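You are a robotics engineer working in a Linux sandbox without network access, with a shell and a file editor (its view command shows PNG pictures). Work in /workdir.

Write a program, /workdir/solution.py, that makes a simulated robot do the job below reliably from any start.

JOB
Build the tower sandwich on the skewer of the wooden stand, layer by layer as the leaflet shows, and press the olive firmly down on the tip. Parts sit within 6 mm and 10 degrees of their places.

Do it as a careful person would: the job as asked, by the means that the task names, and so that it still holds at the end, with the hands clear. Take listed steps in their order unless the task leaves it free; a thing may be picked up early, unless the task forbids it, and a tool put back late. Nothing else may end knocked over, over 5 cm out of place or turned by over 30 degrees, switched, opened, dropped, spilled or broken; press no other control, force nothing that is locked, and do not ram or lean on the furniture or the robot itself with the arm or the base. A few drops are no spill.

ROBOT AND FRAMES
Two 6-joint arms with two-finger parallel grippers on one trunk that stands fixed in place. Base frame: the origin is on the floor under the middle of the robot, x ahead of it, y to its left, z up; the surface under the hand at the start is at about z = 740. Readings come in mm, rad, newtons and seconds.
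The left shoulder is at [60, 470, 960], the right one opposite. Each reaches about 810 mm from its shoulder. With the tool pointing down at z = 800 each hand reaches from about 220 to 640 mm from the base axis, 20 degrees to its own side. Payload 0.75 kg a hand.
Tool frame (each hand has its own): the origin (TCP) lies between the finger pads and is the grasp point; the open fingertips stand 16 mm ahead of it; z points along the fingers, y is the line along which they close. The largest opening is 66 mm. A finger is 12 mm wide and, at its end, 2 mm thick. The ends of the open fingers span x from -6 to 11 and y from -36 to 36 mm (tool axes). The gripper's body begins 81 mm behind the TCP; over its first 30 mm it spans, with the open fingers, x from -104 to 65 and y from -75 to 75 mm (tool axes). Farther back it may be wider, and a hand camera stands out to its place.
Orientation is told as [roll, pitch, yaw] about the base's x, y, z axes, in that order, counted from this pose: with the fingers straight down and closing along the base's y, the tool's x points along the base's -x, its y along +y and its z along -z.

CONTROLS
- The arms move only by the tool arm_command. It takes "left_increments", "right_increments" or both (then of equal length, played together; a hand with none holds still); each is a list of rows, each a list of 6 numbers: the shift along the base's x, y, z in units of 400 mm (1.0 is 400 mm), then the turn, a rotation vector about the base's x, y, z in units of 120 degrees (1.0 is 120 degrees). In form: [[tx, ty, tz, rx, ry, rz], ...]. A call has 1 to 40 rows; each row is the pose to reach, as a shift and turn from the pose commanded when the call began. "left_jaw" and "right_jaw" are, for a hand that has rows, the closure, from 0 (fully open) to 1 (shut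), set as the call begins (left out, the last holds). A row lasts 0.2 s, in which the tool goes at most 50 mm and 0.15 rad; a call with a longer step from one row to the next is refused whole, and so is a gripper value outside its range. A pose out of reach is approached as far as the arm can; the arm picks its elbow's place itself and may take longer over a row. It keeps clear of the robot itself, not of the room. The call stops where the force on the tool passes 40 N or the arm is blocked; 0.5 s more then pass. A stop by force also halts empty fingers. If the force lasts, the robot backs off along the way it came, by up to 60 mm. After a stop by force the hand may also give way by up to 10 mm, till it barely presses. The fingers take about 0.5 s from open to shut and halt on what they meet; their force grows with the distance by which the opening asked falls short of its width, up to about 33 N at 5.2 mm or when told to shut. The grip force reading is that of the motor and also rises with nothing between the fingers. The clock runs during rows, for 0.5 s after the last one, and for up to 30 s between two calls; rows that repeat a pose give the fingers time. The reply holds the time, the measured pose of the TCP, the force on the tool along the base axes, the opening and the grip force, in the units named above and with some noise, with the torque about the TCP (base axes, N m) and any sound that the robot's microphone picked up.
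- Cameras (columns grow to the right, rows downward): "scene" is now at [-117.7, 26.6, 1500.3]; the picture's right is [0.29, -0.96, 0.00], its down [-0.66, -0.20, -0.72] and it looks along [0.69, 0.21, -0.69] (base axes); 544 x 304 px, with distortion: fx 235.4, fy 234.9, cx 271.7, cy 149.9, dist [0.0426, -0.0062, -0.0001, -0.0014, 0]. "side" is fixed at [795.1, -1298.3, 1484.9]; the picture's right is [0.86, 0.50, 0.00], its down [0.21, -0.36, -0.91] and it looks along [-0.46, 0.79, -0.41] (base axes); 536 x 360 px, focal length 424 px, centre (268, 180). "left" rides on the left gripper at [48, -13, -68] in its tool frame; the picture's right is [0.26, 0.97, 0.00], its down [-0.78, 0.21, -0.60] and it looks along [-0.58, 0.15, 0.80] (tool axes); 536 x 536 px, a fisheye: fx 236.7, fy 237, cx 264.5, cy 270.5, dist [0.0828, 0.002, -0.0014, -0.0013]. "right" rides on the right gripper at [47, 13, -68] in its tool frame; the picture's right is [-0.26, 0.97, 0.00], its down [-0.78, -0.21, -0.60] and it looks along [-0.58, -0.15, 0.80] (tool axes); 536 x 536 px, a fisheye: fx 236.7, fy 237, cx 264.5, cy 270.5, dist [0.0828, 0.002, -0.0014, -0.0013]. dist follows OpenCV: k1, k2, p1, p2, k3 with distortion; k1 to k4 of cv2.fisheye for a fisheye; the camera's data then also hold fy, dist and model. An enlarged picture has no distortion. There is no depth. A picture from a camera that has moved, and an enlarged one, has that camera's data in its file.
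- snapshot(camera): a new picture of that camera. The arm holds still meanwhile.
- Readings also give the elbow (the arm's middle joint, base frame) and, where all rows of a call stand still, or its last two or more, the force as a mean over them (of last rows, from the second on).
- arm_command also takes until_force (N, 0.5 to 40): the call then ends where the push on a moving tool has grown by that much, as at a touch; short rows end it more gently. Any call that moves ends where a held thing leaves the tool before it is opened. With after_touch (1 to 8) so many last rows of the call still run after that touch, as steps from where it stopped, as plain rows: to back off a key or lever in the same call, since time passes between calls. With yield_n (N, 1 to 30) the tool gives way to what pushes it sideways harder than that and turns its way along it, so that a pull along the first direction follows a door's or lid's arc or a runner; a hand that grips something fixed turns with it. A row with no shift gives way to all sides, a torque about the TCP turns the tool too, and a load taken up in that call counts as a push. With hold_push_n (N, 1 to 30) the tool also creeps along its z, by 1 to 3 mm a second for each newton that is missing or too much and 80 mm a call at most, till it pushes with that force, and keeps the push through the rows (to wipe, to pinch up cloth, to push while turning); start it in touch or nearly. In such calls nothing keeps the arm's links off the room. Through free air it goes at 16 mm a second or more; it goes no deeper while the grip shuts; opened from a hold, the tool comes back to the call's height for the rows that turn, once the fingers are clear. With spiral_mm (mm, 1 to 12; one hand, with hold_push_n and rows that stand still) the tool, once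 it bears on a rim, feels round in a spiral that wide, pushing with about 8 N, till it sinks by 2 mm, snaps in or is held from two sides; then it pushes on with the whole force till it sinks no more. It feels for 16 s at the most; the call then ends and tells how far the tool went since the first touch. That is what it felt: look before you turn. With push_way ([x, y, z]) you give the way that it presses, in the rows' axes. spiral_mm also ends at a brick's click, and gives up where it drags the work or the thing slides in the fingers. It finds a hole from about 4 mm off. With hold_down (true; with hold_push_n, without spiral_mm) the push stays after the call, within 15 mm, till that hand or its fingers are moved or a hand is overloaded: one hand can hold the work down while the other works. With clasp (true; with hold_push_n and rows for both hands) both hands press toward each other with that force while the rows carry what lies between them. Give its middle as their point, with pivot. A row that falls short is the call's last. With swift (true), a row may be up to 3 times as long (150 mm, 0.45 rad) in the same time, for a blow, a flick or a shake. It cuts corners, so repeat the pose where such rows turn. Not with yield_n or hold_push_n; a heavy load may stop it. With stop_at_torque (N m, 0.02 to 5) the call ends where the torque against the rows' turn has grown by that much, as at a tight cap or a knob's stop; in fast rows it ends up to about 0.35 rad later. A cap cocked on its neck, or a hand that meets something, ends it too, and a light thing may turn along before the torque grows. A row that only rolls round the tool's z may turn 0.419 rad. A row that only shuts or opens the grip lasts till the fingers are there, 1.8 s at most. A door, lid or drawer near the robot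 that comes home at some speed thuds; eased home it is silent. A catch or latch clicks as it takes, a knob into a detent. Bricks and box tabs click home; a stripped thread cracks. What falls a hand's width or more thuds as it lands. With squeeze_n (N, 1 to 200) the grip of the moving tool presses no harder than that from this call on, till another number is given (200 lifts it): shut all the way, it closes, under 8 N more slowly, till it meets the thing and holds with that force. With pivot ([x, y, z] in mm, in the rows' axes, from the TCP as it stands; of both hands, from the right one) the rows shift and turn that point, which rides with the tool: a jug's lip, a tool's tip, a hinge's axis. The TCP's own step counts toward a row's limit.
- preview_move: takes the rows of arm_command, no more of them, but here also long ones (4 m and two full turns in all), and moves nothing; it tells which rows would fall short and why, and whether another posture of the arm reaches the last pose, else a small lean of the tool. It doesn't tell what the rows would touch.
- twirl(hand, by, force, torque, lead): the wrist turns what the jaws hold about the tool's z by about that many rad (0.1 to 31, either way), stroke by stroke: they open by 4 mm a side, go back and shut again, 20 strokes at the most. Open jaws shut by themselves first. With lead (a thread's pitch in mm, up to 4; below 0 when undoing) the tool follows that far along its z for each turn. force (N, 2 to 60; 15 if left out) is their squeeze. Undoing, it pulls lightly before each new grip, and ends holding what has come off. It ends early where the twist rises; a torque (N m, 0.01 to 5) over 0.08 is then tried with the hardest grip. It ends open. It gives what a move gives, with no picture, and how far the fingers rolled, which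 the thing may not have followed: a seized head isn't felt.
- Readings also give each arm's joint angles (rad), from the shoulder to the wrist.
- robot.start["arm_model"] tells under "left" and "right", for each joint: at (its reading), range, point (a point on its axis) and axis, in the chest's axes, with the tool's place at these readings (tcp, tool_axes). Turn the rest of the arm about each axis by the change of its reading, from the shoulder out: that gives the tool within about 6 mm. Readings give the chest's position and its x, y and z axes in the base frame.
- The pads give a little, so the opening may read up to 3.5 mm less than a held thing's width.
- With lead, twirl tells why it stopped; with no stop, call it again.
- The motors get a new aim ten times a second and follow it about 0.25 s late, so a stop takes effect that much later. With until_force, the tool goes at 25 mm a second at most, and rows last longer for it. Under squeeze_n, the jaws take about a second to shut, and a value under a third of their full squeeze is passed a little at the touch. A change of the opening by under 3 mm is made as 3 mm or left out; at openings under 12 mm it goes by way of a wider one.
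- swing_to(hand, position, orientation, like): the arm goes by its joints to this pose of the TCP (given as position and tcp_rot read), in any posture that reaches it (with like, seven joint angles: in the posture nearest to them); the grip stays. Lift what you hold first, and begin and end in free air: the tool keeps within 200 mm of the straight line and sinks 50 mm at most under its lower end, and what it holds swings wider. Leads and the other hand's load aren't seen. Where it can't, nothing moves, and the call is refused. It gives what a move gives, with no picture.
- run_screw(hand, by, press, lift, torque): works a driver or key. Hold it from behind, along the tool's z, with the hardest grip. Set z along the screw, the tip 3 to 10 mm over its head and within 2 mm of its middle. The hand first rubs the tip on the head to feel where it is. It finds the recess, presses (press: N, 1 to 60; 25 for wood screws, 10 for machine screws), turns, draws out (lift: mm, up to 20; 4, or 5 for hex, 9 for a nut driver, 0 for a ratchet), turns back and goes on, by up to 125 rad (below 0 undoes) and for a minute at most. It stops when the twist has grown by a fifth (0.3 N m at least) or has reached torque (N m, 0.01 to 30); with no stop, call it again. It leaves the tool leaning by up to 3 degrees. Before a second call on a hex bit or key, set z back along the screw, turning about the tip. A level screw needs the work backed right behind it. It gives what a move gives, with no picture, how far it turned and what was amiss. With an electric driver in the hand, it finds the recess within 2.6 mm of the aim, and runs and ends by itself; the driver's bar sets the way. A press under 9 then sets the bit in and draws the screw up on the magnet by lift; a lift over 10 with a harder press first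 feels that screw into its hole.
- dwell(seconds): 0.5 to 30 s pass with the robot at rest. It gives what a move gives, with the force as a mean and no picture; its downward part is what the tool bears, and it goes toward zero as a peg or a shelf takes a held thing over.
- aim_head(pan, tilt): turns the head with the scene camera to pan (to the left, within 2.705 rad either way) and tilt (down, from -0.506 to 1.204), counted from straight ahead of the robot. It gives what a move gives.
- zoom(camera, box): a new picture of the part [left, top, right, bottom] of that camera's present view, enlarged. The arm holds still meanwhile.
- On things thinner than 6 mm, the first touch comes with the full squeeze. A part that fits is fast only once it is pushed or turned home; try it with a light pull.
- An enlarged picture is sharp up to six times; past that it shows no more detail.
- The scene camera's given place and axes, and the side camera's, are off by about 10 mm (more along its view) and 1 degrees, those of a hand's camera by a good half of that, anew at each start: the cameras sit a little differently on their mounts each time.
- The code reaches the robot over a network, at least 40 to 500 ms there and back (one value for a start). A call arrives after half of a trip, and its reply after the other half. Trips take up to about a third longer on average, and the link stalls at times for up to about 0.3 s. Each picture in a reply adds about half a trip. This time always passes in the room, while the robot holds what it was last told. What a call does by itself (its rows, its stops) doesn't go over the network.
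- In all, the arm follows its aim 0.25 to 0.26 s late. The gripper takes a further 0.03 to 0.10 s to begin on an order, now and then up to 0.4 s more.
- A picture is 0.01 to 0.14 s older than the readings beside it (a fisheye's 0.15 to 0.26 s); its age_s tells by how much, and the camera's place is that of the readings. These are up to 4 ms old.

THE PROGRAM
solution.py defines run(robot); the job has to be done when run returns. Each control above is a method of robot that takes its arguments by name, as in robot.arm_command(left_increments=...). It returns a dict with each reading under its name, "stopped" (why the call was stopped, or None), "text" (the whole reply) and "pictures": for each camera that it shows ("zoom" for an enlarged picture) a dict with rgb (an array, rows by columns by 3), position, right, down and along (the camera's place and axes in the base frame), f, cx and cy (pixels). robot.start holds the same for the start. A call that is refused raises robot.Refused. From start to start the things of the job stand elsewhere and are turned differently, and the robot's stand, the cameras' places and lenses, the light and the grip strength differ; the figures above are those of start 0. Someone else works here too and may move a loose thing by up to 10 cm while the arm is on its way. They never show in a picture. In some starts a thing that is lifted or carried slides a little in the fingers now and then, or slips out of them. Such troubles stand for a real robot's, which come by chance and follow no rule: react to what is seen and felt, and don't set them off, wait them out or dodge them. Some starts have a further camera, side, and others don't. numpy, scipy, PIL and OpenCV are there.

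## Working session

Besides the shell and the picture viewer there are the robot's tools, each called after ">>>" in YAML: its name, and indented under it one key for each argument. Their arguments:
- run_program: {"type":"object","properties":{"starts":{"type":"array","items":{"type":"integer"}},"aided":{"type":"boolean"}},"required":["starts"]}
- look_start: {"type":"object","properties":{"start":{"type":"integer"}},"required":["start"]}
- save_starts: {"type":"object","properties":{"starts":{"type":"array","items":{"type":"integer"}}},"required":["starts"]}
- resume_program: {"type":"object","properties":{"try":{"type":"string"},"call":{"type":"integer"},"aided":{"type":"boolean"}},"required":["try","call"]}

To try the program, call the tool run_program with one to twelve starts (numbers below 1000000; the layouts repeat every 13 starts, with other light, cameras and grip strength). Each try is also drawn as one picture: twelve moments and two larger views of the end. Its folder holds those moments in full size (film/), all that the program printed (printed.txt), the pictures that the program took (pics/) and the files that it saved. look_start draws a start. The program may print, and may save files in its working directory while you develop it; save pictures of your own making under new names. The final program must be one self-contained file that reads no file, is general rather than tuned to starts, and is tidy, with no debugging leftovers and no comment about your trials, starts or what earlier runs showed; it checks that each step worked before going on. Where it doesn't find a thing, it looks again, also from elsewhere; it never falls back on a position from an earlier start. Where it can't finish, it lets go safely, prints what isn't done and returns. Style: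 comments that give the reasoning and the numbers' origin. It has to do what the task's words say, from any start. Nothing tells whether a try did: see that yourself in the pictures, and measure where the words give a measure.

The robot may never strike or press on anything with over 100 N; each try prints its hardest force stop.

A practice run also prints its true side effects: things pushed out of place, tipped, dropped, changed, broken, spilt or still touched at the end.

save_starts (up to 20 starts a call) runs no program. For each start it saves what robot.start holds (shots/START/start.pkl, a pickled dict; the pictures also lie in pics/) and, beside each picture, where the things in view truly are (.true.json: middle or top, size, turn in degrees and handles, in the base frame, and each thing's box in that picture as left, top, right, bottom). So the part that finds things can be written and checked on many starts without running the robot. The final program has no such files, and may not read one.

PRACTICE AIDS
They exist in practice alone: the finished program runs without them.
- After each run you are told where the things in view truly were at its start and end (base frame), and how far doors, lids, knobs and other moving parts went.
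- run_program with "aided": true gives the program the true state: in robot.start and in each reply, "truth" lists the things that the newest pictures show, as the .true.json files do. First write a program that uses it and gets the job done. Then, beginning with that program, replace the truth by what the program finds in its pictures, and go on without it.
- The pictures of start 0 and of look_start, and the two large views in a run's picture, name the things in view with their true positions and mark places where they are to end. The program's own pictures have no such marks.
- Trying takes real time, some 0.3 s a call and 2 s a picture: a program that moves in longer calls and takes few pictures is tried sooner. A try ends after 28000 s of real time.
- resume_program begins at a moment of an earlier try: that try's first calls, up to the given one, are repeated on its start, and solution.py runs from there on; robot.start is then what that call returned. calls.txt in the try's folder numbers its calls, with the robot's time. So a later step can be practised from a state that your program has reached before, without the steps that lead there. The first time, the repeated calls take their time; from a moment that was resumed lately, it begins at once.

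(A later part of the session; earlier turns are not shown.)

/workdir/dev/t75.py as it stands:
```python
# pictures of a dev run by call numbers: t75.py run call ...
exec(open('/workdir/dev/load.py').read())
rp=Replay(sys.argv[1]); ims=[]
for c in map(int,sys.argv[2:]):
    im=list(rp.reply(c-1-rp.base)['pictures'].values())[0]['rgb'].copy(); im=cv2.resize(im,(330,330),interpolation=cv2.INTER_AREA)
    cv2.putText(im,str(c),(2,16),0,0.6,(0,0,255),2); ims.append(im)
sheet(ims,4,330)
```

View /workdir/dev/out/m.png

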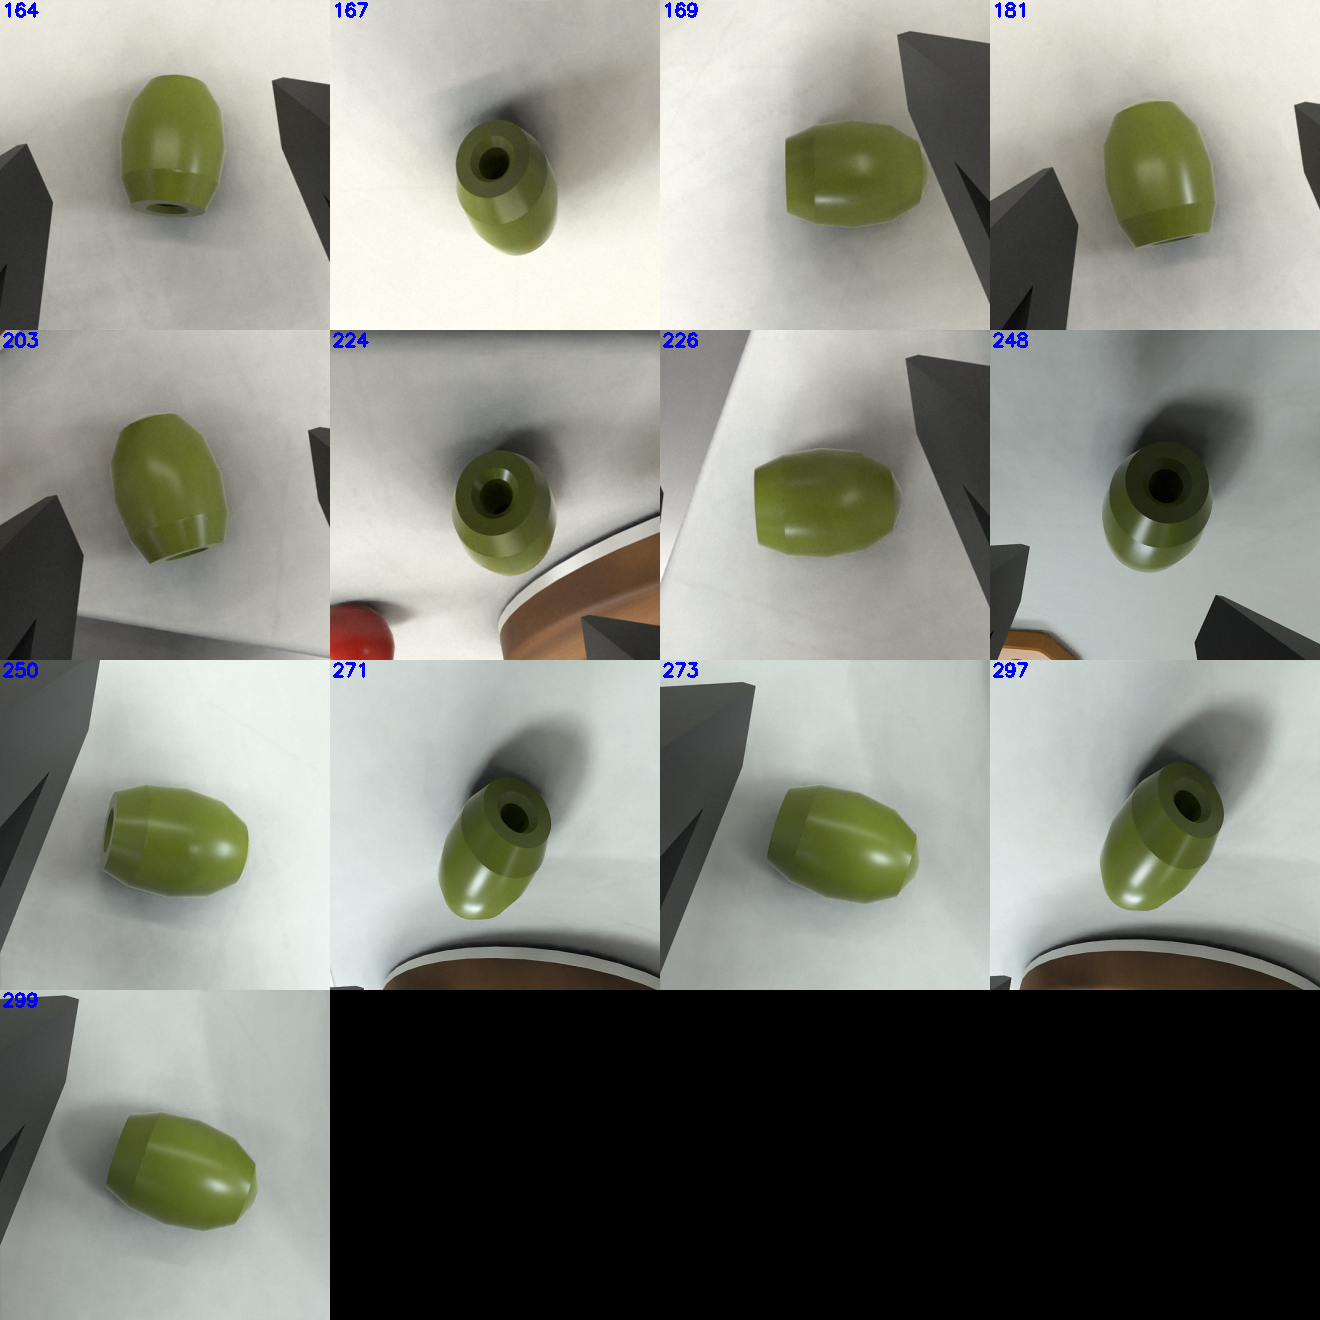

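```bash
cd /workdir && f() { grep "LAYER\|Trouble\|Error\|LAID\|DROP\|FAILED\|FETCHED" runs/055_start$1/log.txt | awk -v a=$2 -v b=$3 '$1>=a && $1<=b' | sed 's/<run_path>.//; s/ < .*//; s/tilt //; s/ lean//; s/found //; s/  */ /g' | cut -c1-105; echo; }; f 1012 233 700; f 1012 793 1026
```

```text
 233 FETCHED olive 3
 234 DROP olive [470.72 -97.07 800.16]
 244 LAYER olive at (451, -66, 762) 1.57 [0.11 0.99 0. ] left -0.8 cost 9.4 RELAY 
 259 LAID [0.17 0.98 0. ]
 269 LAYER olive at (401, 177, 762) 1.57 [ 0.03 1. -0. ] left -0.7 cost 6.1 RELAY 
 282 LAID [0. 1. 0.]
 292 LAYER olive at (402, 175, 762) 1.57 [0. 1. 0.] left -0.7 cost 6.0 RELAY 
 306 LAID [0. 1. 0.]
 316 LAYER olive at (400, 178, 762) 1.57 [ 0.21 0.98 -0. ] left -0.7 cost 6.0 RELAY 
 329 LAID [0. 1. 0.]
 339 LAYER olive at (402, 174, 762) 1.57 [ 0.09 1. -0. ] left -0.7 cost 6.0 RELAY 
 352 LAID [0. 1. 0.]
 362 LAYER olive at (401, 177, 762) 1.57 [ 0.1 1. -0. ] left -0.7 cost 6.0 RELAY 
 376 LAID [0. 1. 0.]
 386 LAYER olive at (402, 175, 762) 1.57 [0. 1. 0.] left -0.7 cost 6.0 RELAY 
 394 Trouble: there is no room to set the olive down
 417 LAYER olive at (400, 176, 762) 1.57 [-0.51 0.86 -0. ] left -0.8 cost 6.8 RELAY 
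 432 LAID [0.17 0.98 0. ]
 432 FAILED olive
 442 LAYER olive at (400, 175, 762) 1.57 [0.07 1. 0. ] left -0.7 cost 6.0 RELAY 
 453 LAID [0. 0. 1.]
 462 LAYER olive at (400, 174, 765) 0.00 [-0. -0. 1.] left -0.7 cost 0.0 
 469 FETCHED olive 1
 470 DROP olive [527.15 254.02 797.02]
 480 LAYER olive at (561, 255, 766) 0.68 [-0.32 0.55 0.77] left -0.7 cost 0.1 
 485 Trouble: the olive can't be gripped as planned
 494 LAYER olive at (566, 256, 762) 1.57 [-0.36 -0.93 -0. ] left -0.8 cost 10.5 RELAY 
 508 LAID [0. 0. 1.]
 517 LAYER olive at (400, 176, 765) 0.00 [-0. -0. 1.] left -0.7 cost 0.0 
 524 FETCHED olive 2
 525 DROP olive [507.91 155.29 796.92]
 535 LAYER olive at (462, 143, 765) 0.00 [-0. -0. 1.] left -0.7 cost 0.0 
 537 Trouble: the olive can't be gripped as planned
 546 LAYER olive at (466, 145, 762) 1.57 [ 0.97 0.25 -0. ] left 1.0 cost 14.7 RELAY 
 561 LAID [-1. 0. 0.]
 570 LAYER olive at (422, 174, 762) 1.57 [ 1. -0.09 -0. ] left 1.0 cost 13.3 RELAY 
 587 LAID [0.5 0.87 0. ]
 596 LAYER olive at (376, 174, 762) 1.57 [ 0.66 0.75 -0. ] left -0.8 cost 6.4 RELAY 
 612 LAID [0.17 0.98 0. ]
 622 LAYER olive at (402, 176, 762) 1.57 [ 0.34 0.94 -0. ] left -0.7 cost 6.0 RELAY 
 636 LAID [0. 1. 0.]
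 646 LAYER olive at (402, 175, 762) 1.57 [0. 1. 0.] left -0.7 cost 6.0 RELAY 
 660 LAID [0. 1. 0.]
 670 LAYER olive at (402, 175, 762) 1.57 [0. 1. 0.] left -0.7 cost 6.0 RELAY 
 683 LAID [0. 0. 1.]
 692 LAYER olive at (402, 175, 766) 0.00 [0. 0. 1.] left -0.7 cost 0.0 
 699 FETCHED olive 7
 700 DROP olive [568.45 141.19 781.91]

 793 DROP cherry tomato [537.68 -82.27 792.86]
 803 LAYER cherry tomato at (536, -82, 765) 1.57 [0.27 0.96 0. ] right -0.7 cost 6.1 RELAY 
 817 LAID [-0.94 -0.34 0. ]
 826 LAYER cherry tomato at (450, -49, 765) 1.57 [ 0.91 0.41 -0. ] right -0.7 cost 6.4 RELAY 
 842 LAID [ 0.34 -0.94 0. ]
 852 LAYER cherry tomato at (476, -50, 765) 1.57 [-0.27 0.96 -0. ] right -0.7 cost 6.3 RELAY 
 869 LAID [-0.94 -0.34 0. ]
 878 LAYER cherry tomato at (449, -50, 765) 1.57 [ 0.93 0.37 -0. ] right -0.7 cost 6.4 RELAY 
 894 LAID [ 0.34 -0.94 0. ]
 904 LAYER cherry tomato at (476, -51, 765) 1.57 [-0.27 0.96 -0. ] right -0.7 cost 6.3 RELAY 
 920 LAID [-0.94 -0.34 0. ]
 929 LAYER cherry tomato at (451, -49, 765) 1.57 [ 0.92 0.4 -0. ] right -0.7 cost 6.4 RELAY 
 944 LAID [ 0.34 -0.94 0. ]
 954 LAYER cherry tomato at (477, -51, 765) 1.57 [-0.26 0.97 -0. ] right -0.7 cost 6.3 RELAY 
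 970 LAID [-0.94 -0.34 0. ]
 979 LAYER cherry tomato at (449, -49, 765) 1.57 [ 1. 0.07 -0. ] right -0.8 cost 7.2 RELAY 
 996 LAID [-0.17 -0.98 0. ]
1006 LAYER cherry tomato at (406, -75, 765) 1.57 [0.18 0.98 0. ] right -0.7 cost 6.1 RELAY 
1025 LAID [-0.94 -0.34 0. ]
1025 FAILED cherry tomato
```

```bash
cd /workdir && f() { grep "LAYER\|Trouble\|Error\|LAID\|DROP\|FAILED\|FETCHED" runs/055_start$1/log.txt | awk -v a=$2 -v b=$3 '$1>=a && $1<=b' | sed 's/<run_path>.//; s/ < .*//; s/tilt //; s/ lean//; s/found //; s/  */ /g' | cut -c1-105; echo; }; f 1005 233 340; f 1005 1003 1100;  f 1005 1423 1520; f 1010 347 478; grep -h "Trouble\|Error" runs/055*/log.txt | sed 's/.*Trouble: //; s/ < .*//' | sort | uniq -c
```

```text
 234 DROP olive [582.06 205.2 780.79]
 244 LAYER olive at (584, 203, 762) 1.57 [ 0.8 0.59 -0. ] left -0.7 cost 16.4 RELAY ASLIES
 256 LAID [0. 1. 0.]
 266 LAYER olive at (388, 154, 762) 1.57 [ 0.07 1. -0. ] left -0.7 cost 6.0 RELAY 
 280 LAID [0. 1. 0.]
 290 LAYER olive at (389, 150, 762) 1.57 [0. 1. 0.] left -0.7 cost 6.0 RELAY 
 303 LAID [0. 1. 0.]
 313 LAYER olive at (389, 150, 762) 1.57 [0. 1. 0.] left -0.7 cost 6.0 RELAY 
 326 LAID [0. 1. 0.]
 336 LAYER olive at (389, 150, 762) 1.57 [0. 1. 0.] left -0.7 cost 6.0 RELAY 

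1003 DROP cherry tomato [572.44 26.88 787.05]
1013 LAYER olive at (437, 340, 762) 1.57 [ 0.37 0.93 -0. ] left -0.7 cost 6.0 RELAY 
1026 LAID [0. 1. 0.]
1036 LAYER olive at (388, 152, 762) 1.57 [ 0.17 0.99 -0. ] left -0.7 cost 6.0 RELAY 
1049 LAID [0. 1. 0.]
1059 LAYER olive at (389, 150, 762) 1.57 [0. 1. 0.] left -0.7 cost 6.0 RELAY 
1073 LAID [0. 1. 0.]
1083 LAYER olive at (389, 150, 762) 1.57 [0. 1. 0.] left -0.7 cost 6.0 RELAY 
1097 LAID [0. 1. 0.]

1424 DROP olive [583.06 251.7 794.45]
1434 LAYER olive at (582, 251, 762) 1.57 [ 0.14 0.99 -0. ] left -0.8 cost 6.8 RELAY 
1442 Trouble: there is no room to set the olive down
1466 LAYER olive at (390, 148, 762) 1.57 [-0.67 0.74 -0. ] left -0.7 cost 16.1 RELAY ASLIES
1479 LAID [0. 1. 0.]
1489 LAYER olive at (389, 153, 762) 1.57 [-0.23 0.97 0. ] left -0.7 cost 6.1 RELAY 
1503 LAID [0. 1. 0.]
1513 LAYER olive at (389, 150, 762) 1.57 [0. 1. 0.] left -0.7 cost 6.0 RELAY 

 347 DROP olive [585.25 208.19 790.26]
 357 LAYER olive at (551, 256, 765) 0.00 [-0. -0. 1.] left -0.7 cost 0.1 
 361 Trouble: the olive can't be gripped as planned
 370 LAYER olive at (557, 258, 762) 1.57 [ 0.96 0.29 -0. ] left -0.3 cost 18.9 RELAY ASLIES
 381 LAID [0.17 0.98 0. ]
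 391 LAYER olive at (372, 155, 762) 1.57 [0.06 1. 0. ] left -0.7 cost 6.4 RELAY 
 404 LAID [-0.94 -0.34 0. ]
 413 LAYER olive at (369, 150, 766) 0.00 [0. 0. 1.] left -0.7 cost 0.0 
 419 Trouble: the olive can't be gripped as planned
 428 LAYER olive at (372, 152, 762) 1.57 [ 0.94 0.34 -0. ] left -0.8 cost 7.5 RELAY 
 441 LAID [-0.94 -0.34 0. ]
 450 LAYER olive at (373, 150, 762) 1.57 [-0.94 -0.34 0. ] left -0.7 cost 6.4 RELAY 
 461 LAID [0. 0. 1.]
 470 LAYER olive at (370, 147, 765) 0.00 [-0. -0. 1.] left -0.7 cost 0.0 
 477 FETCHED olive 6
 478 DROP olive [479.26 8.7 785.94]

      1 the frankfurter doesn't lie as it seemed to
      1 the left arm can't reach that far
     10 the olive can't be gripped as planned
      1 the olive doesn't lie as it seemed to
      2 the olive isn't where it should be
      5 there is no room to set the olive down
```

```bash
cd /workdir && sed -n '/^ 803/,/^ 878/p' runs/055_start1012/log.txt | grep -v "table\|grown" | cut -c1-130; python3 dev/t75.py 055_start1012 $(grep "locate" runs/055_start1012/log.txt | awk '$1>803 && $1<880 {print $1}' | head -8); grep -h -B4 "no room" runs/055_start1012/log.txt runs/055_start1005/log.txt | cut -c1-120 | head -12
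```

```text
 803   found cherry tomato at (536, -82, 765) tilt 1.57
 803 LAYER cherry tomato at (536, -82, 765) tilt 1.57 [0.27 0.96 0.  ] right lean -0.7 cost 6.1 RELAY 
 805   locate [ 0.95  1.36 -1.98] [ 0. -0.  1.] 1.02
 805     both [ 0.86  1.02 -1.93] [ 0. -0.  1.] 0.84
 807   locate [-0.45 -1.12  1.88] [ 0.34  0.94 -0.  ] 0.44
 807     both [-0.46 -1.11  1.88] [0.33 0.94 0.  ] 0.33
 809   at grip [ 0.35 -0.6  -1.25 -0.23  0.05  0.05]
 811   set down at [451.71 -50.   765.  ] -70
 817 found LAID [-0.94 -0.34  0.  ]
 826   found cherry tomato at (450, -49, 765) tilt 1.57
 826 LAYER cherry tomato at (450, -49, 765) tilt 1.57 [ 0.91  0.41 -0.  ] right lean -0.7 cost 6.4 RELAY 
 828   locate [ 1.84  0.83 -1.99] [-0. -0.  1.] 1.00
 828     both [ 1.66  0.7  -1.96] [ 0. -0.  1.] 0.89
 830   locate [-0.04 -0.37  1.92] [0.94 0.35 0.  ] 0.35
 830     both [-0.06 -0.41  1.9 ] [ 0.94  0.35 -0.  ] 0.39
 832   locate [ 0.08 -0.47  0.01] [0.94 0.35 0.  ] 0.51
 832     both [ 0.01 -0.42 -0.01] [ 0.94  0.35 -0.  ] 0.46
 834   at grip [-0.56 -0.44  0.26  0.03 -0.07 -0.15]
 836   set down at [476.71 -50.   765.  ] -160
 842 found LAID [ 0.34 -0.94  0.  ]
 852   found cherry tomato at (476, -50, 765) tilt 1.57
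 852 LAYER cherry tomato at (476, -50, 765) tilt 1.57 [-0.27  0.96 -0.  ] right lean -0.7 cost 6.3 RELAY 
 854   locate [-0.01  1.2  -1.97] [ 0. -0.  1.] 1.12
 854     both [ 0.05  0.82 -1.89] [ 0. -0.  1.] 0.94
 856   locate [-0.07 -0.58  1.85] [-0.35  0.94  0.  ] 0.46
 856     both [-0.07 -0.61  1.85] [-0.35  0.94  0.  ] 0.33
 858   locate [ 0.26 -0.66 -0.  ] [-0.34  0.94 -0.  ] 0.48
 858     both [ 0.27 -0.62 -0.01] [-0.34  0.94  0.  ] 0.35
 861   at grip [-0.26  0.19 -0.56  0.17  0.16 -0.14]
 863   set down at [451.71 -50.   765.  ] -70
 869 found LAID [-0.94 -0.34  0.  ]
 878   found cherry tomato at (449, -50, 765) tilt 1.57
 386 LAYER olive at (402, 175, 762) tilt 1.57 [0. 1. 0.] left lean -0.7 cost 6.0 RELAY 
 388   locate [-0.59  1.74 -0.01] [0.08 1.   0.  ] 1.32
 390   locate [0.32 0.71 0.01] [0.07 1.   0.  ] 1.44
 392   at grip [-0.3   0.17 -1.06  0.02  0.48  0.22]
 394 <run_path>.Trouble: there is no room to set the olive down < set_down:1996
--
 785 LAYER olive at (389, 150, 762) tilt 1.57 [0. 1. 0.] left lean -0.7 cost 6.0 RELAY 
 787   locate [ 0.71  0.62 -0.01] [0.03 1.   0.  ] 1.36
 789   locate [-0.76 -0.5  -0.  ] [ 0.08  1.   -0.  ] 1.44
 791   at grip [-0.98  0.33 -0.47 -0.21 -0.33 -0.08]
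 793 <run_path>.Trouble: there is no room to set the olive down < set_down:1996
--
```

```bash
cd /workdir && ls dev dev/parts && wc -l dev/parts/*
```

```text
dev:
brief.sh
build.sh
cal.pkl
cal1.py
cal2.py
cal3.py
cal4.py
cam.py
check.py
col.py
e1.py
e10.py
e11.py
e12.py
e2.py
e3.py
e4.py
e5.py
e6.py
e7.py
e8.py
e9.py
exp_drop.py
exp_lying.py
exp_off.py
exp_pan.py
exp_push.py
exp_push2.py
exp_res.py
exp_shove.py
exp_twist.py
exp_view.py
fitm.py
klib.py
load.py
locs.py
mont.py
mounts.py
out
parts
parts_c10
parts_c11
parts_c12
parts_c13
parts_c3
parts_c4
parts_c5
parts_c6
parts_c7
parts_c8
parts_c8b
parts_c9
pics.py
pnp.py
rec.py
shots.py
solution_final_a.py
stats.py
sub.py
t1.py
t10.py
t11.py
t12.py
t13.py
t14.py
t15.py
t16.py
t17.py
t18.py
t19.py
t2.py
t20.py
t21.py
t22.py
t23.py
t24.py
t25.py
t26.py
t27.py
t28.py
t3.py
t30.py
t31.py
t32.py
t33.py
t34.py
t35.py
t36.py
t37.py
t38.py
t39.py
t4.py
t40.py
t41.py
t42.py
t43.py
t44.py
t45.py
t46.py
t47.py
t5.py
t50.py
t51.py
t52.py
t53.py
t54.py
t55.py
t56.py
t57.py
t58.py
t59.py
t6.py
t60.py
t61.py
t62.py
t63.py
t64.py
t65.py
t66.py
t67.py
t68.py
t69.py
t7.py
t70.py
t71.py
t72.py
t73.py
t74.py
t75.py
t76.py
t8.py
t9.py
truth.py
unused.py

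dev/parts:
p0_head.py
p1_geom.py
p2_picture.py
p3_shapes.py
p4_arm.py
p5_calib.py
p6_table.py
p7_grips.py
p8_scene.py
p9_plan.py
pa_job.py
    49 dev/parts/p0_head.py
   130 dev/parts/p1_geom.py
   159 dev/parts/p2_picture.py
   330 dev/parts/p3_shapes.py
   341 dev/parts/p4_arm.py
   136 dev/parts/p5_calib.py
   190 dev/parts/p6_table.py
    98 dev/parts/p7_grips.py
   158 dev/parts/p8_scene.py
   157 dev/parts/p9_plan.py
   452 dev/parts/pa_job.py
  2200 total
```

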